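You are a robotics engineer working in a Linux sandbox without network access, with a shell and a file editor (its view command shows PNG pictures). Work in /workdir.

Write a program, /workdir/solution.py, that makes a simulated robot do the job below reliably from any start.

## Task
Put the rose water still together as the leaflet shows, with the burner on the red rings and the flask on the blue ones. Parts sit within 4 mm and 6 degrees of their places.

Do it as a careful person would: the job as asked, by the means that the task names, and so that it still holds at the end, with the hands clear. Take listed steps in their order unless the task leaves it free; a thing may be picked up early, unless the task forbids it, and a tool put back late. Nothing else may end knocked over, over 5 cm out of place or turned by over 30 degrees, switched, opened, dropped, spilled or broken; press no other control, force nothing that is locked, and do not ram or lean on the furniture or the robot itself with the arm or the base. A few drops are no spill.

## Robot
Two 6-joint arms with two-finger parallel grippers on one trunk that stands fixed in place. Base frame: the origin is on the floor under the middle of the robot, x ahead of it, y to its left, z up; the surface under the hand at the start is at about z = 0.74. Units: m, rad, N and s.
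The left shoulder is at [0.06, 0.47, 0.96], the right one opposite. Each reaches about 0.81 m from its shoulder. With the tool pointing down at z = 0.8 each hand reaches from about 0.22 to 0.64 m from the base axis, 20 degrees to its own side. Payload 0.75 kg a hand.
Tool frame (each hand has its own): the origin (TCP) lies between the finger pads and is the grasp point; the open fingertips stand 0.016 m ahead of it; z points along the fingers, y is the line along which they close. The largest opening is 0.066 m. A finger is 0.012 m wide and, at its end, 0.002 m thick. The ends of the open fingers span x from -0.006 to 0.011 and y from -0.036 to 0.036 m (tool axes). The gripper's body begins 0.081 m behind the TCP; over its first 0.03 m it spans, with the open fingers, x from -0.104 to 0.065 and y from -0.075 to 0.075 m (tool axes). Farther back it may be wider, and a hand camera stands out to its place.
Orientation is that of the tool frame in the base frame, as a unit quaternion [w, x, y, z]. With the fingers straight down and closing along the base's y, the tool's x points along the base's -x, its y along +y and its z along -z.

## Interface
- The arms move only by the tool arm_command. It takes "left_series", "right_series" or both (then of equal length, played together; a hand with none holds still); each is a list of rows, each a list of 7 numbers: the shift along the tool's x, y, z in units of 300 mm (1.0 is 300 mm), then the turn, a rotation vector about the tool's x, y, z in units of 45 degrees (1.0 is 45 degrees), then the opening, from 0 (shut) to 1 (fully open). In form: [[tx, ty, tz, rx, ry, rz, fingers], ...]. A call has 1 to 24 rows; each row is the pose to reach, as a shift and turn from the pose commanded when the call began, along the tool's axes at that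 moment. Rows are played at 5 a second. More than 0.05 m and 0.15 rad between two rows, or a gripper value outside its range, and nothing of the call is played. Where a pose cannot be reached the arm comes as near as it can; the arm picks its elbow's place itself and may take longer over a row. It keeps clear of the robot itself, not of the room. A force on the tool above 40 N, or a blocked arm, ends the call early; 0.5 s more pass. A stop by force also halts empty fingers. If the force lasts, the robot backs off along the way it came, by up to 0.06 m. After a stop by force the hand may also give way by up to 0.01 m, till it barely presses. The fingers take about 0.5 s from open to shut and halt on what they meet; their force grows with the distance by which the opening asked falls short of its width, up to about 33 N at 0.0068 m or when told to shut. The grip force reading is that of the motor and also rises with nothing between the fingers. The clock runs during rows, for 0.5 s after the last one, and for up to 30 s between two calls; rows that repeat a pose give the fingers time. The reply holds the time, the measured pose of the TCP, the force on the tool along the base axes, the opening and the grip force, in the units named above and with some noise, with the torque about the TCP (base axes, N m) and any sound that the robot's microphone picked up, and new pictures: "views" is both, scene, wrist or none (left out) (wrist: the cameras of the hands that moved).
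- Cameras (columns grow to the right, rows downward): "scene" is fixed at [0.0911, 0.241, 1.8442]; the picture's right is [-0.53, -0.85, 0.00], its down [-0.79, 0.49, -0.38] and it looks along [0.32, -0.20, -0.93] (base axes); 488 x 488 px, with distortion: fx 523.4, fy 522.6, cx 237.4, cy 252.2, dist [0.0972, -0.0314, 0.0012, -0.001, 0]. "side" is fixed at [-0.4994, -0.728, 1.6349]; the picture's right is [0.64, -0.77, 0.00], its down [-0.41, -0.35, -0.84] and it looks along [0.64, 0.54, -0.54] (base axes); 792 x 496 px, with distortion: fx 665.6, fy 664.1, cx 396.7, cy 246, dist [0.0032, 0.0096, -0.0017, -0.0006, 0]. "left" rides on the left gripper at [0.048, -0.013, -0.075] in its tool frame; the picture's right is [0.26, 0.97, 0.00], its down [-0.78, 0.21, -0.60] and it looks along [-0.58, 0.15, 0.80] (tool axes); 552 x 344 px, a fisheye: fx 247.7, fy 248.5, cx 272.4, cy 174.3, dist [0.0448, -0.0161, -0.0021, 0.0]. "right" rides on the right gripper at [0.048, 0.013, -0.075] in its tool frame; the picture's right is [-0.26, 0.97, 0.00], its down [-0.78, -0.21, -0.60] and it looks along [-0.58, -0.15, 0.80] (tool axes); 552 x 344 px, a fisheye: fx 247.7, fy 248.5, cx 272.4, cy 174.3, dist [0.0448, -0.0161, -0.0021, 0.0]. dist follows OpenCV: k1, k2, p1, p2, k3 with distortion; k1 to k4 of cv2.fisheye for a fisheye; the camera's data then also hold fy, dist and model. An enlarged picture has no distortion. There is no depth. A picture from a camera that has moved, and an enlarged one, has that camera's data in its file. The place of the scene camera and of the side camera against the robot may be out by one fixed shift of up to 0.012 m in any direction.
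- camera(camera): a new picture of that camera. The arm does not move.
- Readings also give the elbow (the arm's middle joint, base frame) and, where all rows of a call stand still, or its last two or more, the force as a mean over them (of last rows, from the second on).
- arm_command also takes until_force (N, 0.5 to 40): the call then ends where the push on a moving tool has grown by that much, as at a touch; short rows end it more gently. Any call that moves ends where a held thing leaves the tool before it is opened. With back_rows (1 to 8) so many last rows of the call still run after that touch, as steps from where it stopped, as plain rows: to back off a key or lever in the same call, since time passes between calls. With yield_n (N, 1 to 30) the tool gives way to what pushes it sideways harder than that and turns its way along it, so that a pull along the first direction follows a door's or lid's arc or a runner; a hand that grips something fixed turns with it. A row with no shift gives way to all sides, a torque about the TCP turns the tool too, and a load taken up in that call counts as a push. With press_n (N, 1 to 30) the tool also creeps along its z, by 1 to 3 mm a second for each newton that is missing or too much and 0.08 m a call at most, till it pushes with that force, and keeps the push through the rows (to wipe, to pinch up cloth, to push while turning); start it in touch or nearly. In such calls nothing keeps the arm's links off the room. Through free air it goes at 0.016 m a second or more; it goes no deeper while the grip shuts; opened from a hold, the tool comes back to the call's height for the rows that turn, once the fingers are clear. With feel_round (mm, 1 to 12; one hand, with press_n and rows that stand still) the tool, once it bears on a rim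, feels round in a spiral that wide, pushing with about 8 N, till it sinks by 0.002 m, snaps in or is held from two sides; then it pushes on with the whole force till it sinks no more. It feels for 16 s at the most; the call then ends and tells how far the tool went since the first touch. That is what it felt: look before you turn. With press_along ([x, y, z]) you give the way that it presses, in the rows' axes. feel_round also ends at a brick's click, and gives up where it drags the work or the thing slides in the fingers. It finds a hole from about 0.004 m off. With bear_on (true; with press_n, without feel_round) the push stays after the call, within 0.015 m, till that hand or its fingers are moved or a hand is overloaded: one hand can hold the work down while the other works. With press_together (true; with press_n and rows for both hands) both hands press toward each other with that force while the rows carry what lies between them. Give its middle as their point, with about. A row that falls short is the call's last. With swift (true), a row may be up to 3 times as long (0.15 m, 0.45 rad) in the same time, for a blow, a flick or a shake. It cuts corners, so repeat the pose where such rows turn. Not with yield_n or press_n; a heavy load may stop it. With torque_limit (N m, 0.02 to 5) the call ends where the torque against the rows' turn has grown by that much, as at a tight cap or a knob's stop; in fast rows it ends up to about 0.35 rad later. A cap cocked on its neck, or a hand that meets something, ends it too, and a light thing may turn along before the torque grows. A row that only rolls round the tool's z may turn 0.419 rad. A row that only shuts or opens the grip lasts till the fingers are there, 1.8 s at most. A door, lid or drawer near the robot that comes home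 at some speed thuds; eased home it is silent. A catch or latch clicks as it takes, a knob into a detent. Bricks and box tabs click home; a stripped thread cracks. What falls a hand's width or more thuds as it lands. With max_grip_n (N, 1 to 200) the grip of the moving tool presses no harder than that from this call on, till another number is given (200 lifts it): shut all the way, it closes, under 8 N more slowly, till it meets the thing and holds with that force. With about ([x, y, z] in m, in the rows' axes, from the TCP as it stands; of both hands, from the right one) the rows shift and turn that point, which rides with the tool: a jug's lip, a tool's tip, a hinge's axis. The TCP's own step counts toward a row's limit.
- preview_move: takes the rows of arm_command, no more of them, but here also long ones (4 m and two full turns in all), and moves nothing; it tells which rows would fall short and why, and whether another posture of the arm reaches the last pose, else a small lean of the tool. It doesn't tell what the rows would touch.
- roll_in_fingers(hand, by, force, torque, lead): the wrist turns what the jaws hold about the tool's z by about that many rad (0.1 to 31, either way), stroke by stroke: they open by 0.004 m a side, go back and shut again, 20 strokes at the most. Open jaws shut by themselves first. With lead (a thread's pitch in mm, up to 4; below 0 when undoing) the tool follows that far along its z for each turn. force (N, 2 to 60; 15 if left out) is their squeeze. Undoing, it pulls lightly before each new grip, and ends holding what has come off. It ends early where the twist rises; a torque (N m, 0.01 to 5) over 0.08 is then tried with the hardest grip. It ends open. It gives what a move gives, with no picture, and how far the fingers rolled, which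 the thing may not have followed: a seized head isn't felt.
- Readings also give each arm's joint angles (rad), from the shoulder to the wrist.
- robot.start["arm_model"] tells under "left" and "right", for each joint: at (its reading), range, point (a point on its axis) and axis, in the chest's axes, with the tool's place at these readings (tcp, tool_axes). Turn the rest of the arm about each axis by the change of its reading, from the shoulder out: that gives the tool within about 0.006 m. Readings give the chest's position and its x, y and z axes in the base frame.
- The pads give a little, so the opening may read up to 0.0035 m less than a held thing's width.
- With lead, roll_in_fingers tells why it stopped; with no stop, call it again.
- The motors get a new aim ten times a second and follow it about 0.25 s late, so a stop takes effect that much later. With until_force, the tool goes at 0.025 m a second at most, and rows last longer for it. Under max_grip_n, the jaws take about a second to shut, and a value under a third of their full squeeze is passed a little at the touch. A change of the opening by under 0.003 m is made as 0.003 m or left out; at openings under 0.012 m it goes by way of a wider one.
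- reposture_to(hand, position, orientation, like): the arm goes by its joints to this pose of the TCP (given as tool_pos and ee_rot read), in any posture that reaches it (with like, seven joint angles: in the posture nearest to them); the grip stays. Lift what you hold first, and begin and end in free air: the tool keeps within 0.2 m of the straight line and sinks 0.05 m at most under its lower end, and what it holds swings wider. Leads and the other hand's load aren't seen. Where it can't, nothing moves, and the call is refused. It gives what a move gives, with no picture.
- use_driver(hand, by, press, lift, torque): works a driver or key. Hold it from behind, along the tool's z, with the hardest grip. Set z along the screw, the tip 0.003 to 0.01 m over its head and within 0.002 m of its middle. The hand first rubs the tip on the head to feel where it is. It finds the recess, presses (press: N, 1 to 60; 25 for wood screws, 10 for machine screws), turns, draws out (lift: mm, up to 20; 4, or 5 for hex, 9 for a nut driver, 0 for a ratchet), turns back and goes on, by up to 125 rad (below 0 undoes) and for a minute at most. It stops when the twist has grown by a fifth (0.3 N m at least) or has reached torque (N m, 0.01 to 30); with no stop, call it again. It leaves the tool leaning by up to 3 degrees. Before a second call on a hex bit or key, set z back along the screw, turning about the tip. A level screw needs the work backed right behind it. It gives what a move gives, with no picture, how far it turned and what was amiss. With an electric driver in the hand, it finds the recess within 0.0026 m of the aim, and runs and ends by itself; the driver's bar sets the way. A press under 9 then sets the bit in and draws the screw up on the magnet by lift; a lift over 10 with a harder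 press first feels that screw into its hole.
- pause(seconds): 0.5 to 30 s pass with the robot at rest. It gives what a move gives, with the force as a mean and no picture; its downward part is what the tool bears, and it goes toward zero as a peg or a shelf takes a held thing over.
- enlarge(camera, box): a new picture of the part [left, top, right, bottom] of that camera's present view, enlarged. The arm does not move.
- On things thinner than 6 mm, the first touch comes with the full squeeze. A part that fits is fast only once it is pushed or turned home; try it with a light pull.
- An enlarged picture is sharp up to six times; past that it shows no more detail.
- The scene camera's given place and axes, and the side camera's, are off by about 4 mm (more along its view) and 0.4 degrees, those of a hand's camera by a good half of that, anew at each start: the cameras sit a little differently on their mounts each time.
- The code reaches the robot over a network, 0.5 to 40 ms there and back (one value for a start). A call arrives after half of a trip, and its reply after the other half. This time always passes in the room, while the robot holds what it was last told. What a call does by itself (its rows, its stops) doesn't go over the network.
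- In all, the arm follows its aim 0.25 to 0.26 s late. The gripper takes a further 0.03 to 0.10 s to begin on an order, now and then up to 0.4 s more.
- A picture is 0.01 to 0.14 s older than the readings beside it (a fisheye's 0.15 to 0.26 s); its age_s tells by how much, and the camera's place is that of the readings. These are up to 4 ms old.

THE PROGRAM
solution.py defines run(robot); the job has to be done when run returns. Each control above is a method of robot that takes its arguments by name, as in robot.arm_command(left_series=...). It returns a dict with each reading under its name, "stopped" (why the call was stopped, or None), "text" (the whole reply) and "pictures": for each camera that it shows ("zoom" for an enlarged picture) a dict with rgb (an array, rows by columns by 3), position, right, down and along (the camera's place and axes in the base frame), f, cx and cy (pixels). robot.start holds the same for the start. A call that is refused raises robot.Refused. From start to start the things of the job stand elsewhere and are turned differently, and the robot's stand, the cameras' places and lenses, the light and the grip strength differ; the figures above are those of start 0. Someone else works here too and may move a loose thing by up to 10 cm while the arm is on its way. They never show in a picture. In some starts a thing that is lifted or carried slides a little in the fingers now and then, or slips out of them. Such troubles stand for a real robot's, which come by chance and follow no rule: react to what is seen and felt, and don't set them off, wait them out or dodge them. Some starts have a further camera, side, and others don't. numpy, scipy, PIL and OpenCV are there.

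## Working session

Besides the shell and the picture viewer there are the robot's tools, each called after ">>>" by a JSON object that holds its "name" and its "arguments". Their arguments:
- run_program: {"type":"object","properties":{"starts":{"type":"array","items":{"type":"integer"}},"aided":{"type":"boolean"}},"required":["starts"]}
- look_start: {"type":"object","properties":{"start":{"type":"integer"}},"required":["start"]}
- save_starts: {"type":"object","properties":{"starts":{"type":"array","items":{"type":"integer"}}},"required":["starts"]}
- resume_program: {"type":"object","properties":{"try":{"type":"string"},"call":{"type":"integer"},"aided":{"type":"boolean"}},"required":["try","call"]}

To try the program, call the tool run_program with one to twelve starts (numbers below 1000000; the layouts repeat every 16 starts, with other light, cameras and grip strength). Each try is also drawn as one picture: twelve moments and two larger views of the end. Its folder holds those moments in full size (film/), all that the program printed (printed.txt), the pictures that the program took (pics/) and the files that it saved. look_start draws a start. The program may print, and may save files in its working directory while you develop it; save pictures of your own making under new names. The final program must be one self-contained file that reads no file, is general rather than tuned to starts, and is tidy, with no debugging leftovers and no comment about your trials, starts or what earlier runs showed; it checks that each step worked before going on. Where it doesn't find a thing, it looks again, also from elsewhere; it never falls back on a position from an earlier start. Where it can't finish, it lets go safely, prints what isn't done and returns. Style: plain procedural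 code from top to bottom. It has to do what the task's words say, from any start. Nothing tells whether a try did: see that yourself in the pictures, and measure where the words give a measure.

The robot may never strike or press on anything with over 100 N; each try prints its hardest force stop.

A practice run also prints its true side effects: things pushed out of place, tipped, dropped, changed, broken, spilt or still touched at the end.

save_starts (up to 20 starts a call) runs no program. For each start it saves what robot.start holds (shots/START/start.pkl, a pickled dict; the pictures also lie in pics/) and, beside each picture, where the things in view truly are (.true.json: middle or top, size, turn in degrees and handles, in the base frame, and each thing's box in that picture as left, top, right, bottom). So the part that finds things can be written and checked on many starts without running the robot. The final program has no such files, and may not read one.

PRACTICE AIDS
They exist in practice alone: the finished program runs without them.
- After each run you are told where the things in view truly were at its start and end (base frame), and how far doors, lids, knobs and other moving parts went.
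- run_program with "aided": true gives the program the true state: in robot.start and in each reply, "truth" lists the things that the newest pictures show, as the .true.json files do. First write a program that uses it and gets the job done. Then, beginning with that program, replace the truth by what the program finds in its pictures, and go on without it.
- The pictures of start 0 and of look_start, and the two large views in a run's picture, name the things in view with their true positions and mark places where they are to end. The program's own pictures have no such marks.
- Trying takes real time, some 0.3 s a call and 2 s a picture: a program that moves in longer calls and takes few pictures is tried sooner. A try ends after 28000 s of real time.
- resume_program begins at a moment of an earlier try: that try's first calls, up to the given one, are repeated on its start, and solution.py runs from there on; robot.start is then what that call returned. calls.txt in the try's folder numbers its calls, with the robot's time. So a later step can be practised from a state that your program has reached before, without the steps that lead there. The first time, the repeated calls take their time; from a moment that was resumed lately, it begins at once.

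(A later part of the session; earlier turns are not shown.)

>>> {"name": "run_program", "arguments": {"starts": [129,130,131,132,133,137,138,141,117,122], "aided": true}}

```text
start 129: the program ran to its end; ended at 843 s after 596 calls; force stops 0; side effects: none; picture: runs/028_start129/film.png
truly, at the start (base frame, m): still base middle [0.437, 0.058, 0.751], turned -90.0 degrees; spirit burner middle [0.304, 0.273, 0.767], turned -81.0 degrees; wick holder middle [0.28, 0.47, 0.755], turned 53.0 degrees; stove ring middle [0.353, 0.445, 0.783], turned -95.0 degrees; copper boiler middle [0.544, 0.424, 0.782], turned 129.0 degrees; brass column middle [0.363, 0.349, 0.776], turned 116.0 degrees; petal basket middle [0.412, 0.264, 0.777], turned -95.0 degrees; onion dome middle [0.514, 0.285, 0.779], turned -95.0 degrees; blue flask middle [0.245, -0.183, 0.759], turned 82.0 degrees; small funnel middle [0.331, -0.103, 0.757], turned 112.0 degrees; tripod middle [0.503, -0.354, 0.795], turned -90.0 degrees; cooling bucket middle [0.458, -0.153, 0.785], turned 123.0 degrees; cooling coil middle [0.39, -0.276, 0.801], turned 122.0 degrees; swan neck pipe middle [0.55, -0.219, 0.797], turned -90.0 degrees; thermometer middle [0.388, -0.39, 0.764], turned -140.0 degrees; boiler board middle [0.43, 0.358, 0.752], turned -95.0 degrees
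truly, at the end (base frame, m): still base middle [0.437, 0.058, 0.751], turned -90.0 degrees; spirit burner middle [0.438, 0.122, 0.773], turned -88.0 degrees; wick holder middle [0.438, 0.122, 0.793], turned 40.0 degrees; stove ring middle [0.437, 0.122, 0.789], turned 111.0 degrees; copper boiler middle [0.437, 0.122, 0.847], turned 98.0 degrees; brass column middle [0.437, 0.122, 0.896], turned 128.0 degrees; petal basket middle [0.438, 0.122, 0.909], turned -96.0 degrees; onion dome middle [0.437, 0.123, 0.943], turned -112.0 degrees; blue flask middle [0.436, -0.012, 0.781], turned -47.0 degrees; small funnel middle [0.436, -0.012, 0.811], turned 175.0 degrees; tripod middle [0.436, -0.011, 0.801], turned -90.0 degrees; cooling bucket middle [0.436, -0.011, 0.875], turned 138.0 degrees; cooling coil middle [0.436, -0.01, 0.884], turned -123.0 degrees; swan neck pipe middle [0.437, 0.056, 0.967], turned -90.0 degrees; thermometer middle [0.437, 0.124, 1.01], turned 167.0 degrees
Looking again, as stopped in row 7 (left hand): the held thing left the tool; the commanded pose is now the measured one.
Looking again, as stopped in row 6 (left hand): the held thing left the tool; the commanded pose is now the measured one.
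The still is put together.
calls 596 real 1435 cpu 214

start 130: the program ran to its end; ended at 895 s after 628 calls; force stops 25, the hardest at 53 N; side effects: still coil on the floor; still neck is still touched; picture: runs/028_start130/film.png
truly, at the start (base frame, m): still base middle [0.451, -0.023, 0.751], turned -173.0 degrees; spirit burner middle [0.338, 0.235, 0.767], turned 25.0 degrees; wick holder middle [0.404, 0.487, 0.755], turned -137.0 degrees; stove ring middle [0.316, 0.463, 0.781], turned 74.0 degrees; copper boiler middle [0.545, 0.484, 0.781], turned 152.0 degrees; brass column middle [0.413, 0.333, 0.776], turned -90.0 degrees; petal basket middle [0.44, 0.255, 0.777], turned -179.0 degrees; onion dome middle [0.526, 0.307, 0.779], turned -166.0 degrees; blue flask middle [0.308, -0.162, 0.775], turned 18.0 degrees; small funnel middle [0.359, -0.242, 0.767], turned 47.0 degrees; tripod middle [0.5, -0.382, 0.795], turned 98.0 degrees; cooling bucket middle [0.443, -0.17, 0.785], turned -90.0 degrees; cooling coil middle [0.516, -0.248, 0.781], turned -78.0 degrees; swan neck pipe middle [0.55, -0.219, 0.797], turned -90.0 degrees; thermometer middle [0.308, -0.356, 0.764], turned 131.0 degrees; boiler board middle [0.438, 0.338, 0.752], turned -90.0 degrees
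truly, at the end (base frame, m): still base middle [0.451, -0.022, 0.751], turned -173.0 degrees; spirit burner middle [0.514, -0.015, 0.773], turned 87.0 degrees; wick holder middle [0.514, -0.015, 0.793], turned 87.0 degrees; stove ring middle [0.515, -0.014, 0.789], turned -87.0 degrees; copper boiler middle [0.515, -0.013, 0.847], turned 26.0 degrees; brass column middle [0.513, -0.017, 0.898], turned -33.0 degrees; petal basket middle [0.509, -0.028, 0.904], turned -136.0 degrees; onion dome middle [0.795, -0.242, 0.762], turned 119.0 degrees; blue flask middle [0.347, -0.019, 0.779], turned 87.0 degrees; small funnel middle [0.329, 0.095, 0.759], turned 120.0 degrees; tripod middle [0.326, 0.049, 0.791], turned -174.0 degrees; cooling bucket middle [0.309, 0.137, 0.777], turned -57.0 degrees; cooling coil middle [-1.63, -1.601, 0.031], turned -5.0 degrees; swan neck pipe middle [-0.001, -0.205, 0.841], turned 7.0 degrees; thermometer middle [-1.388, -1.854, 0.015], turned -138.0 degrees; cooler board middle [0.298, -0.18, 0.801], turned -47.0 degrees
e stop); the commanded pose is now the measured one.
Looking again, as stopped in row 9 (right hand): the force on the tool passed its limit at 53 N (the readings are from after the stop); the commanded pose is now the measured one.
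Looking again, as stopped in row 8 (right hand): the force on the tool passed its limit at 53 N (the readings are from after the stop); the commanded pose is now the measured one.
Looking again, as stopped in row 9 (right hand): the force on the tool passed its limit at 49 N (the readings are from after the stop); the commanded pose is now the measured one.
Looking again, as stopped in row 8 (right hand): the force on the tool passed its limit at 52 N (the readings are from after the stop); the commanded pose is now the measured one.
Looking again, as stopped in row 9 (right hand): the force on the tool passed its limit at 47 N (the readings are from after the stop); the commanded pose is now the measured one.
Looking again, as stopped in row 8 (right hand): the force on the tool passed its limit at 51 N (the readings are from after the stop); the commanded pose is now the measured one.
Looking again, as stopped in row 10 (right hand): the force on the tool passed its limit at 51 N (the readings are from after the stop); the commanded pose is now the measured one.
Looking again, as stopped in row 9 (right hand): the force on the tool passed its limit at 53 N (the readings are from after the stop); the commanded pose is now the measured one.
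Looking again, as stopped in row 9 (right hand): the force on the tool passed its limit at 47 N (the readings are from after the stop); the commanded pose is now the measured one.
Looking again, as stopped in row 9 (right hand): the force on the tool passed its limit at 51 N (the readings are from after the stop); the commanded pose is now the measured one.
Looking again, as stopped in row 9 (right hand): the force on the tool passed its limit at 52 N (the readings are from after the stop); the commanded pose is now the measured one.
Looking again, as stopped in row 9 (right hand): the force on the tool passed its limit at 51 N (the readings are from after the stop); the commanded pose is now the measured one.
The right hand is not clear, as stopped in row 9 (right hand): the force on the tool passed its limit at 51 N (the readings are from after the stop); the commanded pose is now the measured one.
Not done; these parts are not in place: coil, pipe, thermometer
calls 628 real 2588 cpu 218

start 131: the program ran to its end; ended at 720 s after 548 calls; force stops 1, the hardest at 40 N; side effects: none; picture: runs/028_start131/film.png
truly, at the start (base frame, m): still base middle [0.539, 0.042, 0.751], turned -91.0 degrees; spirit burner middle [0.384, 0.254, 0.767], turned -91.0 degrees; wick holder middle [0.33, 0.247, 0.755], turned -7.0 degrees; stove ring middle [0.402, 0.466, 0.783], turned -151.0 degrees; copper boiler middle [0.559, 0.476, 0.782], turned 140.0 degrees; brass column middle [0.574, 0.361, 0.776], turned 6.0 degrees; petal basket middle [0.462, 0.321, 0.777], turned -174.0 degrees; onion dome middle [0.579, 0.277, 0.779], turned -91.0 degrees; blue flask middle [0.361, -0.155, 0.775], turned -11.0 degrees; small funnel middle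 [0.335, -0.237, 0.757], turned 133.0 degrees; tripod middle [0.476, -0.278, 0.795], turned -10.0 degrees; cooling bucket middle [0.366, -0.058, 0.775], turned -148.0 degrees; cooling coil middle [0.384, -0.476, 0.771], turned 1.0 degrees; swan neck pipe middle [0.6, -0.219, 0.797], turned -90.0 degrees; thermometer middle [0.706, -0.314, 0.755], turned 33.0 degrees; boiler board middle [0.491, 0.344, 0.752], turned -91.0 degrees
truly, at the end (base frame, m): still base middle [0.464, 0.035, 0.751], turned -81.0 degrees; spirit burner middle [0.453, 0.098, 0.773], turned -104.0 degrees; wick holder middle [0.453, 0.098, 0.793], turned -58.0 degrees; stove ring middle [0.453, 0.098, 0.789], turned -99.0 degrees; copper boiler middle [0.453, 0.098, 0.847], turned 92.0 degrees; brass column middle [0.452, 0.098, 0.896], turned -19.0 degrees; petal basket middle [0.452, 0.098, 0.909], turned 162.0 degrees; onion dome middle [0.452, 0.098, 0.943], turned -115.0 degrees; blue flask middle [0.475, -0.034, 0.781], turned -88.0 degrees; small funnel middle [0.476, -0.034, 0.811], turned -177.0 degrees; tripod middle [0.475, -0.034, 0.801], turned 39.0 degrees; cooling bucket middle [0.476, -0.034, 0.875], turned -163.0 degrees; cooling coil middle [0.477, -0.033, 0.884], turned 122.0 degrees; swan neck pipe middle [0.465, 0.033, 0.967], turned -79.0 degrees; thermometer middle [0.453, 0.099, 1.01], turned 152.0 degrees
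Looking again, as stopped in row 1 (right hand): the force on the tool passed its limit at 40 N (the readings are from after the stop); the commanded pose is now the measured one.
The still is put together.
calls 548 real 1233 cpu 143

start 132: the program ran to its end; ended at 744 s after 551 calls; force stops 0; side effects: none; picture: runs/028_start132/film.png
truly, at the start (base frame, m): still base middle [0.426, 0.039, 0.751], turned 13.0 degrees; spirit burner middle [0.335, 0.233, 0.767], turned 145.0 degrees; wick holder middle [0.388, 0.48, 0.755], turned -79.0 degrees; stove ring middle [0.337, 0.413, 0.783], turned -92.0 degrees; copper boiler middle [0.533, 0.394, 0.782], turned 2.0 degrees; brass column middle [0.394, 0.326, 0.776], turned -92.0 degrees; petal basket middle [0.406, 0.236, 0.777], turned -92.0 degrees; onion dome middle [0.531, 0.254, 0.779], turned 98.0 degrees; blue flask middle [0.243, -0.147, 0.76], turned 96.0 degrees; small funnel middle [0.372, -0.228, 0.767], turned -96.0 degrees; tripod middle [0.508, -0.349, 0.795], turned -89.0 degrees; cooling bucket middle [0.407, -0.15, 0.785], turned 93.0 degrees; cooling coil middle [0.283, -0.378, 0.791], turned 176.0 degrees; swan neck pipe middle [0.553, -0.213, 0.797], turned -89.0 degrees; thermometer middle [0.41, -0.351, 0.764], turned -87.0 degrees; cooler board middle [0.441, -0.257, 0.771], turned -89.0 degrees
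truly, at the end (base frame, m): still base middle [0.416, 0.013, 0.751], turned 4.0 degrees; spirit burner middle [0.353, 0.008, 0.773], turned 119.0 degrees; wick holder middle [0.353, 0.008, 0.793], turned 159.0 degrees; stove ring middle [0.352, 0.009, 0.789], turned 111.0 degrees; copper boiler middle [0.352, 0.01, 0.847], turned -44.0 degrees; brass column middle [0.352, 0.009, 0.896], turned -125.0 degrees; petal basket middle [0.352, 0.008, 0.909], turned -110.0 degrees; onion dome middle [0.352, 0.008, 0.943], turned 64.0 degrees; blue flask middle [0.486, 0.017, 0.781], turned 135.0 degrees; small funnel middle [0.487, 0.017, 0.811], turned -138.0 degrees; tripod middle [0.486, 0.017, 0.801], turned -116.0 degrees; cooling bucket middle [0.486, 0.017, 0.875], turned 25.0 degrees; cooling coil middle [0.486, 0.017, 0.884], turned 95.0 degrees; swan neck pipe middle [0.419, 0.012, 0.967], turned 4.0 degrees; thermometer middle [0.351, 0.008, 1.01], turned -154.0 degrees
The still is put together.
calls 551 real 1307 cpu 155

start 133: the program ran to its end; ended at 731 s after 528 calls; force stops 0; side effects: none; picture: runs/028_start133/film.png
truly, at the start (base frame, m): still base middle [0.467, 0.031, 0.751], turned -95.0 degrees; spirit burner middle [0.27, 0.264, 0.764], turned -110.0 degrees; wick holder middle [0.584, 0.387, 0.75], turned 91.0 degrees; stove ring middle [0.361, 0.452, 0.783], turned 81.0 degrees; copper boiler middle [0.571, 0.481, 0.779], turned 35.0 degrees; brass column middle [0.414, 0.337, 0.776], turned 7.0 degrees; petal basket middle [0.419, 0.262, 0.777], turned -85.0 degrees; onion dome middle [0.502, 0.35, 0.779], turned 44.0 degrees; blue flask middle [0.333, -0.102, 0.768], turned 73.0 degrees; small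 funnel middle [0.318, -0.223, 0.768], turned 27.0 degrees; tripod middle [0.433, -0.37, 0.795], turned -95.0 degrees; cooling bucket middle [0.409, -0.229, 0.785], turned -149.0 degrees; cooling coil middle [0.349, -0.479, 0.771], turned -178.0 degrees; swan neck pipe middle [0.531, -0.235, 0.797], turned -93.0 degrees; thermometer middle [0.284, -0.281, 0.764], turned -160.0 degrees; boiler board middle [0.42, 0.358, 0.752], turned -85.0 degrees
truly, at the end (base frame, m): still base middle [0.467, 0.031, 0.751], turned -95.0 degrees; spirit burner middle [0.472, 0.095, 0.773], turned 84.0 degrees; wick holder middle [0.472, 0.095, 0.793], turned 73.0 degrees; stove ring middle [0.472, 0.095, 0.789], turned -65.0 degrees; copper boiler middle [0.471, 0.096, 0.847], turned -6.0 degrees; brass column middle [0.471, 0.097, 0.896], turned -126.0 degrees; petal basket middle [0.472, 0.096, 0.909], turned 172.0 degrees; onion dome middle [0.471, 0.097, 0.943], turned 17.0 degrees; blue flask middle [0.462, -0.038, 0.781], turned 61.0 degrees; small funnel middle [0.462, -0.038, 0.811], turned -70.0 degrees; tripod middle [0.461, -0.039, 0.801], turned -95.0 degrees; cooling bucket middle [0.461, -0.039, 0.875], turned -119.0 degrees; cooling coil middle [0.462, -0.038, 0.884], turned 9.0 degrees; swan neck pipe middle [0.466, 0.029, 0.967], turned -94.0 degrees; thermometer middle [0.472, 0.096, 1.01], turned -10.0 degrees
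The still is put together.
calls 528 real 1316 cpu 145

start 137: the program ran to its end; ended at 670 s after 517 calls; force stops 0; side effects: none; picture: runs/028_start137/film.png
truly, at the start (base frame, m): still base middle [0.39, 0.077, 0.751], turned -162.0 degrees; spirit burner middle [0.28, 0.312, 0.763], turned -62.0 degrees; wick holder middle [0.433, 0.401, 0.765], turned 43.0 degrees; stove ring middle [0.349, 0.45, 0.783], turned -171.0 degrees; copper boiler middle [0.563, 0.4, 0.782], turned 134.0 degrees; brass column middle [0.417, 0.334, 0.776], turned -91.0 degrees; petal basket middle [0.431, 0.244, 0.777], turned -91.0 degrees; onion dome middle [0.548, 0.239, 0.779], turned -127.0 degrees; blue flask middle [0.292, -0.074, 0.76], turned 176.0 degrees; small funnel middle [0.317, -0.179, 0.767], turned 107.0 degrees; tripod middle [0.413, -0.384, 0.795], turned -169.0 degrees; cooling bucket middle [0.427, -0.17, 0.785], turned -93.0 degrees; cooling coil middle [0.293, -0.463, 0.771], turned -3.0 degrees; swan neck pipe middle [0.532, -0.224, 0.797], turned -93.0 degrees; thermometer middle [0.474, -0.297, 0.764], turned -100.0 degrees; boiler board middle [0.442, 0.339, 0.752], turned -91.0 degrees
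truly, at the end (base frame, m): still base middle [0.39, 0.077, 0.751], turned -162.0 degrees; spirit burner middle [0.452, 0.097, 0.773], turned 95.0 degrees; wick holder middle [0.452, 0.097, 0.793], turned 131.0 degrees; stove ring middle [0.451, 0.098, 0.789], turned 37.0 degrees; copper boiler middle [0.452, 0.099, 0.847], turned 91.0 degrees; brass column middle [0.451, 0.099, 0.896], turned -112.0 degrees; petal basket middle [0.451, 0.099, 0.909], turned -101.0 degrees; onion dome middle [0.451, 0.098, 0.943], turned -147.0 degrees; blue flask middle [0.324, 0.055, 0.781], turned 175.0 degrees; small funnel middle [0.324, 0.056, 0.811], turned -138.0 degrees; tripod middle [0.323, 0.055, 0.801], turned -162.0 degrees; cooling bucket middle [0.323, 0.055, 0.875], turned -54.0 degrees; cooling coil middle [0.323, 0.055, 0.884], turned 137.0 degrees; swan neck pipe middle [0.387, 0.077, 0.967], turned -162.0 degrees; thermometer middle [0.451, 0.098, 1.01], turned -137.0 degrees; cooler board middle [0.418, -0.262, 0.771], turned -93.0 degrees
The still is put together.
calls 517 real 1252 cpu 126

start 138: the program ran to its end; ended at 826 s after 613 calls; force stops 0; side effects: none; picture: runs/028_start138/film.png
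truly, at the start (base frame, m): still base middle [0.536, 0.052, 0.751], turned 28.0 degrees; spirit burner middle [0.424, 0.262, 0.767], turned -92.0 degrees; wick holder middle [0.494, 0.44, 0.765], turned 88.0 degrees; stove ring middle [0.398, 0.42, 0.783], turned 33.0 degrees; copper boiler middle [0.634, 0.399, 0.782], turned 155.0 degrees; brass column middle [0.508, 0.345, 0.776], turned -92.0 degrees; petal basket middle [0.519, 0.255, 0.777], turned -92.0 degrees; onion dome middle [0.624, 0.249, 0.779], turned -53.0 degrees; blue flask middle [0.415, -0.146, 0.775], turned 155.0 degrees; small funnel middle [0.438, -0.237, 0.769], turned -90.0 degrees; tripod middle [0.662, -0.37, 0.795], turned 100.0 degrees; cooling bucket middle [0.543, -0.17, 0.785], turned -90.0 degrees; cooling coil middle [0.512, -0.325, 0.801], turned 6.0 degrees; swan neck pipe middle [0.65, -0.219, 0.797], turned -90.0 degrees; thermometer middle [0.387, -0.334, 0.754], turned -121.0 degrees; cooler board middle [0.538, -0.262, 0.771], turned -90.0 degrees
truly, at the end (base frame, m): still base middle [0.484, -0.002, 0.751], turned 27.0 degrees; spirit burner middle [0.427, -0.031, 0.773], turned -44.0 degrees; wick holder middle [0.428, -0.031, 0.793], turned -60.0 degrees; stove ring middle [0.427, -0.031, 0.789], turned 107.0 degrees; copper boiler middle [0.427, -0.031, 0.847], turned 116.0 degrees; brass column middle [0.427, -0.031, 0.896], turned -59.0 degrees; petal basket middle [0.427, -0.031, 0.909], turned -168.0 degrees; onion dome middle [0.428, -0.031, 0.943], turned -110.0 degrees; blue flask middle [0.547, 0.03, 0.781], turned 34.0 degrees; small funnel middle [0.548, 0.03, 0.811], turned 45.0 degrees; tripod middle [0.546, 0.029, 0.801], turned 147.0 degrees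; cooling bucket middle [0.546, 0.029, 0.875], turned -28.0 degrees; cooling coil middle [0.547, 0.028, 0.884], turned -32.0 degrees; swan neck pipe middle [0.487, -0.001, 0.967], turned 27.0 degrees; thermometer middle [0.428, -0.032, 1.01], turned -72.0 degrees
The still is put together.
calls 613 real 1406 cpu 168

start 141: the program ran to its end; ended at 831 s after 564 calls; force stops 0; side effects: none; picture: runs/028_start141/film.png
truly, at the start (base frame, m): still base middle [0.522, 0.039, 0.751], turned 74.0 degrees; spirit burner middle [0.382, 0.25, 0.765], turned -117.0 degrees; wick holder middle [0.66, 0.3, 0.765], turned 1.0 degrees; stove ring middle [0.38, 0.376, 0.781], turned -78.0 degrees; copper boiler middle [0.577, 0.439, 0.782], turned 78.0 degrees; brass column middle [0.513, 0.333, 0.776], turned -90.0 degrees; petal basket middle [0.472, 0.255, 0.777], turned 139.0 degrees; onion dome middle [0.6, 0.263, 0.779], turned 96.0 degrees; blue flask middle [0.39, -0.159, 0.775], turned -124.0 degrees; small funnel middle [0.4, -0.225, 0.767], turned -70.0 degrees; tripod middle [0.449, -0.4, 0.795], turned 123.0 degrees; cooling bucket middle [0.56, -0.189, 0.785], turned -25.0 degrees; cooling coil middle [0.572, -0.311, 0.801], turned -41.0 degrees; swan neck pipe middle [0.643, -0.238, 0.797], turned -92.0 degrees; thermometer middle [0.407, -0.301, 0.764], turned -109.0 degrees; boiler board middle [0.538, 0.338, 0.752], turned -90.0 degrees
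truly, at the end (base frame, m): still base middle [0.437, 0.028, 0.751], turned 103.0 degrees; spirit burner middle [0.452, -0.035, 0.773], turned 3.0 degrees; wick holder middle [0.451, -0.035, 0.793], turned -25.0 degrees; stove ring middle [0.452, -0.034, 0.789], turned 0.0 degrees; copper boiler middle [0.452, -0.034, 0.847], turned -21.0 degrees; brass column middle [0.452, -0.034, 0.896], turned -62.0 degrees; petal basket middle [0.451, -0.035, 0.909], turned 44.0 degrees; onion dome middle [0.452, -0.033, 0.943], turned 27.0 degrees; blue flask middle [0.421, 0.096, 0.781], turned -55.0 degrees; small funnel middle [0.421, 0.096, 0.811], turned -177.0 degrees; tripod middle [0.42, 0.096, 0.801], turned 103.0 degrees; cooling bucket middle [0.421, 0.096, 0.875], turned -39.0 degrees; cooling coil middle [0.421, 0.097, 0.884], turned 43.0 degrees; swan neck pipe middle [0.437, 0.032, 0.967], turned 104.0 degrees; thermometer middle [0.452, -0.032, 1.01], turned -8.0 degrees
The still is put together.
calls 564 real 1445 cpu 208

start 117: the program ran to its end; ended at 743 s after 528 calls; force stops 0; side effects: none; picture: runs/028_start117/film.png
truly, at the start (base frame, m): still base middle [0.467, 0.031, 0.751], turned -95.0 degrees; spirit burner middle [0.27, 0.264, 0.764], turned -110.0 degrees; wick holder middle [0.584, 0.387, 0.75], turned 91.0 degrees; stove ring middle [0.361, 0.452, 0.783], turned 81.0 degrees; copper boiler middle [0.571, 0.481, 0.779], turned 35.0 degrees; brass column middle [0.414, 0.337, 0.776], turned 7.0 degrees; petal basket middle [0.419, 0.262, 0.777], turned -85.0 degrees; onion dome middle [0.502, 0.35, 0.779], turned 44.0 degrees; blue flask middle [0.333, -0.102, 0.768], turned 73.0 degrees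; small funnel middle [0.318, -0.223, 0.768], turned 27.0 degrees; tripod middle [0.433, -0.37, 0.795], turned -95.0 degrees; cooling bucket middle [0.409, -0.229, 0.785], turned -149.0 degrees; cooling coil middle [0.349, -0.479, 0.771], turned -178.0 degrees; swan neck pipe middle [0.531, -0.235, 0.797], turned -93.0 degrees; thermometer middle [0.284, -0.281, 0.764], turned -160.0 degrees; boiler board middle [0.42, 0.358, 0.752], turned -85.0 degrees
truly, at the end (base frame, m): still base middle [0.467, 0.031, 0.751], turned -95.0 degrees; spirit burner middle [0.472, 0.094, 0.773], turned 73.0 degrees; wick holder middle [0.472, 0.094, 0.793], turned -25.0 degrees; stove ring middle [0.472, 0.096, 0.789], turned -83.0 degrees; copper boiler middle [0.472, 0.096, 0.847], turned -14.0 degrees; brass column middle [0.472, 0.096, 0.896], turned -124.0 degrees; petal basket middle [0.471, 0.096, 0.909], turned 166.0 degrees; onion dome middle [0.472, 0.095, 0.943], turned 15.0 degrees; blue flask middle [0.461, -0.038, 0.781], turned 56.0 degrees; small funnel middle [0.461, -0.038, 0.811], turned -80.0 degrees; tripod middle [0.461, -0.039, 0.801], turned -95.0 degrees; cooling bucket middle [0.46, -0.04, 0.875], turned -162.0 degrees; cooling coil middle [0.46, -0.04, 0.884], turned -6.0 degrees; swan neck pipe middle [0.466, 0.028, 0.967], turned -95.0 degrees; thermometer middle [0.472, 0.094, 1.01], turned 112.0 degrees
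The still is put together.
calls 528 real 1315 cpu 142

start 122: the program ran to its end; ended at 856 s after 622 calls; force stops 0; side effects: none; picture: runs/028_start122/film.png
truly, at the start (base frame, m): still base middle [0.536, 0.052, 0.751], turned 28.0 degrees; spirit burner middle [0.424, 0.261, 0.767], turned -92.0 degrees; wick holder middle [0.494, 0.44, 0.765], turned 88.0 degrees; stove ring middle [0.398, 0.42, 0.783], turned 33.0 degrees; copper boiler middle [0.634, 0.398, 0.782], turned 155.0 degrees; brass column middle [0.508, 0.345, 0.776], turned -92.0 degrees; petal basket middle [0.519, 0.254, 0.777], turned -92.0 degrees; onion dome middle [0.624, 0.249, 0.779], turned -53.0 degrees; blue flask middle [0.415, -0.146, 0.775], turned 155.0 degrees; small funnel middle [0.438, -0.237, 0.769], turned -90.0 degrees; tripod middle [0.662, -0.371, 0.795], turned 100.0 degrees; cooling bucket middle [0.543, -0.17, 0.785], turned -90.0 degrees; cooling coil middle [0.512, -0.325, 0.801], turned 6.0 degrees; swan neck pipe middle [0.65, -0.219, 0.797], turned -90.0 degrees; thermometer middle [0.387, -0.334, 0.754], turned -121.0 degrees; boiler board middle [0.533, 0.349, 0.752], turned -92.0 degrees
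truly, at the end (base frame, m): still base middle [0.49, -0.013, 0.751], turned 24.0 degrees; spirit burner middle [0.431, -0.039, 0.773], turned 118.0 degrees; wick holder middle [0.432, -0.04, 0.793], turned 121.0 degrees; stove ring middle [0.432, -0.039, 0.789], turned -123.0 degrees; copper boiler middle [0.432, -0.038, 0.847], turned 111.0 degrees; brass column middle [0.431, -0.038, 0.896], turned 170.0 degrees; petal basket middle [0.432, -0.039, 0.909], turned 179.0 degrees; onion dome middle [0.431, -0.038, 0.943], turned -111.0 degrees; blue flask middle [0.555, 0.015, 0.781], turned 32.0 degrees; small funnel middle [0.555, 0.016, 0.811], turned 16.0 degrees; tripod middle [0.554, 0.014, 0.801], turned 24.0 degrees; cooling bucket middle [0.554, 0.013, 0.875], turned -115.0 degrees; cooling coil middle [0.554, 0.014, 0.884], turned -19.0 degrees; swan neck pipe middle [0.493, -0.012, 0.967], turned 23.0 degrees; thermometer middle [0.431, -0.038, 1.01], turned -74.0 degrees
Looking again, as the tripod cannot be seated as it is held.
The still is put together.
calls 622 real 1465 cpu 163
```

```bash
cd /workdir; cat dev/ev.sh dev/lo.sh; grep -n -E "PLAN|TROUBLE|DONE|MOVED|SURVEY|NOTSEEN|TEXT" runs/028_start130/log.txt | cut -c1-220 | sed -n 20,90p
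```

```text
#!/bin/sh
# usage: ev.sh RUN  -> events of all starts
for d in runs/$1_start*; do echo "== $d"; grep "TROUBLE\|DROPPED\| shove \|NOTSEEN\|TEXT\| rest \| offer \|aside\|Traceback" $d/log.txt | sed 's/ d \[.*//; s/; the commanded pose.*one//; s/ p[0-9]* / /' | cut -c1-130 | uniq -f1 | head -${2:-25}; done
#!/bin/sh
# usage: lo.sh RUN START FROM TO [regex to leave out]
awk -v a=$3 -v b=$4 '$1>=a && $1<=b' runs/$1_start$2/log.txt | grep -v "settle\|${5:-zzzz}" | sed 's/ p[0-9]* / /; s/  */ /g; s/\[ /[/g; s/ \]/]/g; s/; the commanded pose.*one//' | cut -c1-170
295:304 p144 DONE funnel err [-5.5  2.7 -0.7] tilt 1/0 lost  real 730 cpu 78
296:304 p144  PLAN tripod  right w12 lean 7  at [ 497. -379.  797.] tilt 0
337:344 p162 DONE tripod err [-5.2  2.2 -1. ] tilt 0/0 lost  real 819 cpu 85
338:344 p162  PLAN bucket  right w3 lean 7  at [ 438. -169.  785.] tilt 0
364:372 p176 DONE bucket err [-5.7  3.  -0.5] tilt 0/0 lost  real 878 cpu 90
365:372 p176  PLAN coil  right w16 lean 9  at [ 511. -245.  780.] tilt 91
369:376 p178  PLAN coil  right w16 lean 10  at [ 514. -244.  781.] tilt 90
374:380 p180 TEXT ['stopped in row 7 (right hand): the force on the tool passed its limit at 40 N (the readings are from after the stop); the commanded pose is now the measured one']
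375:380 p180 TROUBLE in play stopped in row 7 (right hand): the force on the tool passed its limit at 40 N (the readings are from after the stop); the commanded pose is now the measured one
378:382 p180 SURVEY lost set()
388:407 p197 SURVEYED lost set() seated ['burner', 'wick', 'stove', 'boiler', 'column', 'basket', 'dome', 'flask', 'funnel', 'tripod', 'bucket'] cpu 124
389:407 p197  PLAN coil  right w16 lean 15  at [ 516. -247.  782.] tilt 91
409:424 p201 TEXT ['heard: thud, thud']
411:428 p204   NOTSEEN bucket l0.22/188 d [0. 0. 0.] [0. 0. 0.] hands 0.0 0.0  err [  68.  -163.8   98.8] tilt 2/90
412:429 p205   NOTSEEN bucket l0.22/188 d [0. 0. 0.] [0. 0. 0.] hands 0.0 0.0  err [  68.  -163.8   98.8] tilt 2/90
413:429 p205 TROUBLE in lose the bucket is not seen where it should be
421:437 p208   NOTSEEN coil r0.24/126 d [0. 0. 0.] [0. 0. 0.] hands 0.0 0.0  err [  5.7  -1.  -30.9] tilt 90/123
422:438 p208 TEXT ['stopped in row 10 (right hand): the force on the tool passed its limit at 48 N (the readings are from after the stop); the commanded pose is now the measured one']
423:438 p208 TROUBLE in play stopped in row 10 (right hand): the force on the tool passed its limit at 48 N (the readings are from after the stop); the commanded pose is now the measured one
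428:442 p209   NOTSEEN coil r0.12/107 d [0. 0. 0.] [0. 0. 0.] hands 0.0 0.0  err [285.8 460.  288.9] tilt 91/87
429:442 p209 TROUBLE in check_hold the coil is not seen in the fingers
431:443 p209 TEXT ['heard: thud, thud, thud']
433:445 p211   NOTSEEN coil r0.11/107 d [0. 0. 0.] [0. 0. 0.] hands 0.0 0.0  err [2076.2 1431.5  783.6] tilt 90/90
434:446 p211 TEXT ['stopped in row 9 (right hand): the force on the tool passed its limit at 48 N (the readings are from after the stop); the commanded pose is now the measured one']
435:446 p211 TROUBLE in play stopped in row 9 (right hand): the force on the tool passed its limit at 48 N (the readings are from after the stop); the commanded pose is now the measured one
440:450 p212   NOTSEEN coil r0.12/107 d [0. 0. 0.] [0. 0. 0.] hands 0.0 0.0  err [2075.2 1431.   808.4] tilt 90/90
441:450 p212 TROUBLE in check_hold the coil is not seen in the fingers
444:453 p214   NOTSEEN coil r0.10/107 d [0. 0. 0.] [0. 0. 0.] hands 0.0 0.0  err [2075.9 1430.1  783.2] tilt 90/90
445:454 p214 TEXT ['stopped in row 8 (right hand): the force on the tool passed its limit at 51 N (the readings are from after the stop); the commanded pose is now the measured one']
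446:454 p214 TROUBLE in play stopped in row 8 (right hand): the force on the tool passed its limit at 51 N (the readings are from after the stop); the commanded pose is now the measured one
451:458 p215   NOTSEEN coil r0.12/107 d [0. 0. 0.] [0. 0. 0.] hands 0.0 0.0  err [2074.4 1429.5  807.8] tilt 90/90
452:458 p215 TROUBLE in check_hold the coil is not seen in the fingers
455:461 p217   NOTSEEN coil r0.11/107 d [0. 0. 0.] [0. 0. 0.] hands 0.0 0.0  err [2076.7 1429.3  782.7] tilt 90/90
456:462 p217 TEXT ['stopped in row 8 (right hand): the force on the tool passed its limit at 50 N (the readings are from after the stop); the commanded pose is now the measured one']
457:462 p217 TROUBLE in play stopped in row 8 (right hand): the force on the tool passed its limit at 50 N (the readings are from after the stop); the commanded pose is now the measured one
462:466 p218   NOTSEEN coil r0.11/107 d [0. 0. 0.] [0. 0. 0.] hands 0.0 0.0  err [2075.5 1428.5  807.6] tilt 90/90
463:466 p218 TROUBLE in check_hold the coil is not seen in the fingers
466:469 p220   NOTSEEN coil r0.11/107 d [0. 0. 0.] [0. 0. 0.] hands 0.0 0.0  err [2076.9 1428.6  782.7] tilt 90/90
467:470 p220 TEXT ['stopped in row 8 (right hand): the force on the tool passed its limit at 52 N (the readings are from after the stop); the commanded pose is now the measured one']
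468:470 p220 TROUBLE in play stopped in row 8 (right hand): the force on the tool passed its limit at 52 N (the readings are from after the stop); the commanded pose is now the measured one
473:474 p221   NOTSEEN coil r0.11/107 d [0. 0. 0.] [0. 0. 0.] hands 0.0 0.0  err [2075.6 1428.3  807.6] tilt 90/90
474:474 p221 TROUBLE in check_hold the coil is not seen in the fingers
477:477 p223   NOTSEEN coil r0.11/107 d [0. 0. 0.] [0. 0. 0.] hands 0.0 0.0  err [2076.7 1429.2  783. ] tilt 90/90
478:478 p223 TEXT ['stopped in row 9 (right hand): the force on the tool passed its limit at 51 N (the readings are from after the stop); the commanded pose is now the measured one']
479:478 p223 TROUBLE in play stopped in row 9 (right hand): the force on the tool passed its limit at 51 N (the readings are from after the stop); the commanded pose is now the measured one
484:482 p224   NOTSEEN coil r0.11/107 d [0. 0. 0.] [0. 0. 0.] hands 0.0 0.0  err [2075.6 1428.7  807.5] tilt 90/90
485:482 p224 TROUBLE in check_hold the coil is not seen in the fingers
488:485 p226   NOTSEEN coil r0.11/107 d [0. 0. 0.] [0. 0. 0.] hands 0.0 0.0  err [2077.3 1429.5  782.7] tilt 90/90
489:486 p226 TEXT ['stopped in row 8 (right hand): the force on the tool passed its limit at 52 N (the readings are from after the stop); the commanded pose is now the measured one']
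490:486 p226 TROUBLE in play stopped in row 8 (right hand): the force on the tool passed its limit at 52 N (the readings are from after the stop); the commanded pose is now the measured one
495:490 p227   NOTSEEN coil r0.11/107 d [0. 0. 0.] [0. 0. 0.] hands 0.0 0.0  err [2076.  1429.2  808. ] tilt 90/90
496:490 p227 TROUBLE in check_hold the coil is not seen in the fingers
499:493 p229   NOTSEEN coil r0.12/107 d [0. 0. 0.] [0. 0. 0.] hands 0.0 0.0  err [2076.9 1428.9  782.7] tilt 90/90
500:494 p229 TEXT ['stopped in row 9 (right hand): the force on the tool passed its limit at 52 N (the readings are from after the stop); the commanded pose is now the measured one']
501:494 p229 TROUBLE in play stopped in row 9 (right hand): the force on the tool passed its limit at 52 N (the readings are from after the stop); the commanded pose is now the measured one
506:498 p230   NOTSEEN coil r0.11/107 d [0. 0. 0.] [0. 0. 0.] hands 0.0 0.0  err [2077.1 1428.9  808.1] tilt 90/90
507:498 p230 TROUBLE in check_hold the coil is not seen in the fingers
510:501 p232   NOTSEEN coil r0.11/107 d [0. 0. 0.] [0. 0. 0.] hands 0.0 0.0  err [2076.7 1428.8  782.4] tilt 90/90
511:502 p232 TEXT ['stopped in row 8 (right hand): the force on the tool passed its limit at 51 N (the readings are from after the stop); the commanded pose is now the measured one']
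512:502 p232 TROUBLE in play stopped in row 8 (right hand): the force on the tool passed its limit at 51 N (the readings are from after the stop); the commanded pose is now the measured one
517:506 p233   NOTSEEN coil r0.11/107 d [0. 0. 0.] [0. 0. 0.] hands 0.0 0.0  err [2075.1 1427.7  807.2] tilt 90/90
518:506 p233 TROUBLE in check_hold the coil is not seen in the fingers
521:509 p235   NOTSEEN coil r0.11/107 d [0. 0. 0.] [0. 0. 0.] hands 0.0 0.0  err [2077.1 1429.   782.5] tilt 90/90
522:510 p235 TEXT ['stopped in row 8 (right hand): the force on the tool passed its limit at 51 N (the readings are from after the stop); the commanded pose is now the measured one']
523:510 p235 TROUBLE in play stopped in row 8 (right hand): the force on the tool passed its limit at 51 N (the readings are from after the stop); the commanded pose is now the measured one
528:514 p236   NOTSEEN coil r0.12/107 d [0. 0. 0.] [0. 0. 0.] hands 0.0 0.0  err [2076.  1428.2  807.1] tilt 90/90
529:514 p236 TROUBLE in check_hold the coil is not seen in the fingers
532:517 p238   NOTSEEN coil r0.11/107 d [0. 0. 0.] [0. 0. 0.] hands 0.0 0.0  err [2076.7 1427.9  782.4] tilt 90/90
533:518 p238 TEXT ['stopped in row 8 (right hand): the force on the tool passed its limit at 52 N (the readings are from after the stop); the commanded pose is now the measured one']
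534:518 p238 TROUBLE in play stopped in row 8 (right hand): the force on the tool passed its limit at 52 N (the readings are from after the stop); the commanded pose is now the measured one
539:522 p239   NOTSEEN coil r0.10/107 d [0. 0. 0.] [0. 0. 0.] hands 0.0 0.0  err [2076.7 1427.8  807.9] tilt 90/90
```

View /workdir/runs/028_start130/film.png

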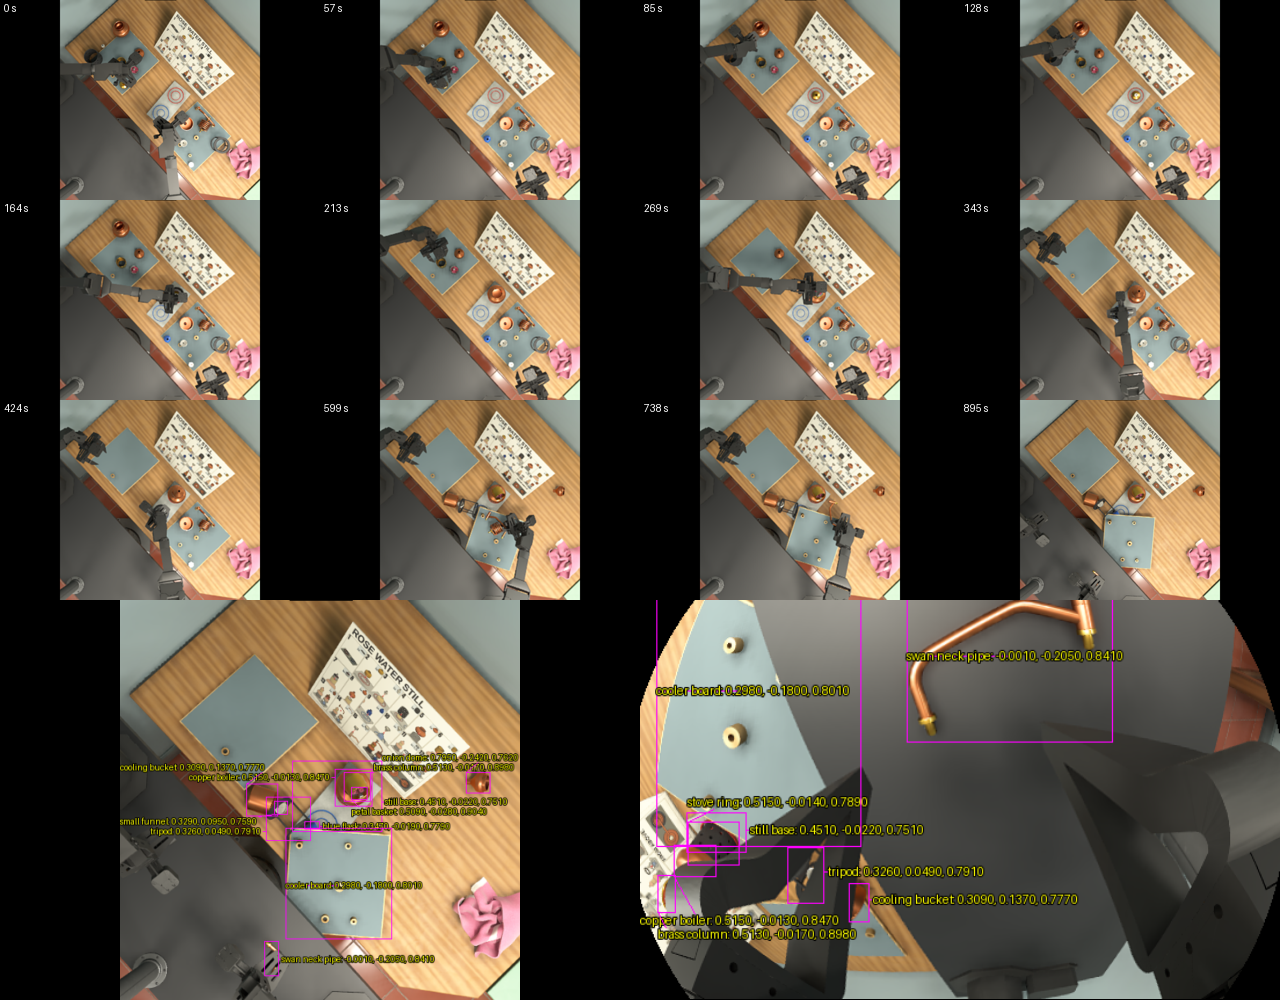

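```bash
cd /workdir && grep -E "detect.*(coil|pipe)" runs/028_start130/log.txt; dev/lo.sh 028 130 372 440; cat dev/sn.py; python dev/sn.py 3 420 28:130:376,378,411,414,419,427
```

```text
19 p15   detect scene top eye pipe 0.74 [ 228.8 -176.8  786.1] tilt 7
19 p15   detect scene top eye coil 0.77 [ 512.4 -244.9  780.9] tilt 91
372 see bucket r0.74/229 l0.72/190 d [-1. -0. 0.1] [0. -0.3 0.] hands 0.4 0.4 off [-0. 0.6 0.5] 0.2 err [-5.7 3. -0.5] tilt 0/0
372 DONE bucket err [-5.7 3. -0.5] tilt 0/0 lost real 878 cpu 90
372 PLAN coil right w16 lean 9 at [511. -245. 780.] tilt 91
372 approach right coil
375 around right [-0.8 -0.1 -0.1 0.2 6.9 -3.7]
376 see coil r0.68/155 d [1. 0.8 3.5] [18. 3.7 -0.3] hands 0.0 1.0 err [-4.2 1.8 1.2] tilt 90/90
376 PLAN coil right w16 lean 10 at [514. -244. 781.] tilt 90
376 approach right coil
378 around right [-0.3 -0.2 0.2 5.8 0.4 -2.3]
379 see coil r0.69/155 d [0.8 -0.4 -0.7] [-7. -0.8 0.1] hands 0.0 0.0 err [-4.6 1.8 -0.9] tilt 90/90
379 GRASP coil right tilt 82 w 0.016 q [0.4 1.1 0.7 0. 1.6 0.2]
380 TEXT ['stopped in row 7 (right hand): the force on the tool passed its limit at 40 N (the readings are from after the stop)']
380 TROUBLE in play stopped in row 7 (right hand): the force on the tool passed its limit at 40 N (the readings are from after the stop)
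380 free_hand left
381 free_hand right
382 SURVEY lost set()
382 park left
384 park right
403 see bucket s0.77/223 d [0.3 0.5 0.] [0.6 -0.3 -0.] hands 0.0 0.0 err [-3.7 1.5 -0.7] tilt 1/0
403 see dome s0.67/113 d [0.3 0.6 0.1] [1.2 -0.4 -0.] hands 0.0 0.0 err [-3.7 2. -0.4] tilt 2/0
403 see pipe s0.72/161 d [-0.2 0.2 0.5] [-0.3 -1.7 0.2] hands 0.0 0.0 err [-328.5 36.5 -14.5] tilt 7/0
403 see coil s0.63/187 d [0.1 -0.1 0.] [-0.4 0.5 0.1] hands 0.0 0.0 err [-4.7 1.4 0.1] tilt 91/90
403 see thermometer s0.81/47 d [0.3 -0.2 0.] [-2.3 0.1 0.] hands 0.0 0.0 err [-4.4 0.5 3.2] tilt 6/0
405 around left [-0.2 -0.8 -1.1 3. -0.5 -1.7]
407 around right [0.4 0.5 -0.2 2.4 6.4 -1.4]
407 SURVEYED lost set() seated ['burner', 'wick', 'stove', 'boiler', 'column', 'basket', 'dome', 'flask', 'funnel', 'tripod', 'bucket'] cpu 124
407 PLAN coil right w16 lean 15 at [516. -247. 782.] tilt 91
407 approach right coil
410 around right [-0.6 -0.3 0. -0.6 0.5 -4.2]
411 see coil r0.60/124 d [0.3 0.2 0.6] [-5.2 -2.1 -0.3] hands 0.0 0.0 err [-4.3 1.8 1.3] tilt 90/90
411 GRASP coil right tilt 82 w 0.016 q [0.4 1. 0.8 0.2 1.5 0.1]
412 glide [1.7 0.2 4.] F [11.4, 3.8, 1.3]
413 glide [0.8 0.8 0.7] F [-0.2, 0.0, 1.7]
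414 see coil r0.65/121 d [0. -0.7 0.2] [0.2 -0.1 -0.1] hands 0.0 0.2 err [-4.3 2.2 1.] tilt 89/90
415 glide [2.4 -0.9 1.] F [10.2, 3.4, 4.9]
416 glide [1.8 -1.1 0.8] F [-2.5, -2.0, 2.2]
417 glide [1.6 -1. 0.7] F [-20.4, -8.7, 2.0]
418 glide [1.5 -1. 0.5] F [-3.8, -2.0, -5.1]
419 glide [1.6 -1.2 -0.3] F [-4.0, -2.0, -5.0]
421 width 15.9 of 16 33.7
421 lift right coil
422 glide [-0.7 -0.4 -4.9] F [-1.7, 0.2, -9.4]
423 see coil r0.65/122 d [0.4 0.2 1.2] [-0.1 -1.5 0.3] hands 0.0 0.1 err [-4.3 2.3 0.9] tilt 89/89
423 insert right coil
424 TEXT ['heard: thud, thud']
427 see coil r0.56/131 l0.66/182 d [-6.2 -0.7 0.] [-2. -1.9 -1.3] hands 0.8 2.0 off [-1.1 0.1 91.7] 0.5 err [-6.4 0.8 6.5] tilt 1/1
428 NOTSEEN bucket l0.22/188 d [0. 0. 0.] [0. 0. 0.] hands 0.0 0.0 err [68. -163.8 98.8] tilt 2/90
429 NOTSEEN bucket l0.22/188 d [0. 0. 0.] [0. 0. 0.] hands 0.0 0.0 err [68. -163.8 98.8] tilt 2/90
429 TROUBLE in lose the bucket is not seen where it should be
429 free_hand left
430 free_hand right
431 lift right coil
432 glide [-0.5 -0.9 -6.2] F [-1.3, 0.4, -8.6]
433 see coil r0.54/130 d [-0.1 -0.1 -0.] [-0.8 0. -0.2] hands 0.0 0.0 err [-5.5 1.6 6.5] tilt 0/1
433 set_down right coil
436 around right [0.1 0. -0.2 -0.7 -1.1 -1.7]
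437 NOTSEEN coil r0.24/126 d [0. 0. 0.] [0. 0. 0.] hands 0.0 0.0 err [5.7 -1. -30.9] tilt 90/123
438 TEXT ['stopped in row 10 (right hand): the force on the tool passed its limit at 48 N (the readings are from after the stop)']
438 TROUBLE in play stopped in row 10 (right hand): the force on the tool passed its limit at 48 N (the readings are from after the stop)
438 free_hand left
439 free_hand right
440 lift right coil
from vz import *
import json
def snaps(d):
    out=[]
    with open(d+'/snap.pkl','rb') as f:
        while True:
            try: out.append(pickle.load(f)); out[-1]['dir']=d
            except EOFError: return out
@functools.cache
def picfiles(d): return sorted([f for f in glob.glob(d+'/pics/*.png') if not os.path.basename(f).startswith('000_')],key=lambda f:int(os.path.basename(f).split('_')[0]))
def views_of(s):
    return [view_of({**v,'rgb':cv2.imread(picfiles(s['dir'])[v['pic']-1])[:,:,::-1]},v['eye'].split()[0]) for v in s['views']]
def wcopy(s): return {**s['world'],**snapshot(s['world'])}
def show(s,size=400,force=True):
    w=wcopy(s); V=views_of(s)
    if not confirm(w,V,s['name'],s['spreads'],s['beside'],s['pivot'],s.get('guesses',())) and force:
        loosen(w,s['name'],s['spreads'][0],s['pivot']); fit(w,V,[s['name'],*s['beside']])
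    ims=[]
    for v in V:
        im=draw(w,v,[s['name'],*s['beside']],crop=False,size=size); cv2.putText(im,'%s %d %s %.2f'%(s['dir'][5:],s['n'],s['name'],match_of(w,[v],[s['name']])[0]),(3,14),0,.45,(0,255,255)); ims.append(im)
    return ims
if __name__=='__main__':
    ims=[]
    for a in sys.argv[3:]:
        r,st,ns=a.split(':'); S=snaps('runs/%03d_start%s'%(int(r),st))
        for n in ns.split(','): ims+=show([s for s in S if s['kind']=='confirm' and s['n']<=int(n)][-1],int(sys.argv[2]))
    mont(ims,int(sys.argv[1]),out='v/a.png')
```

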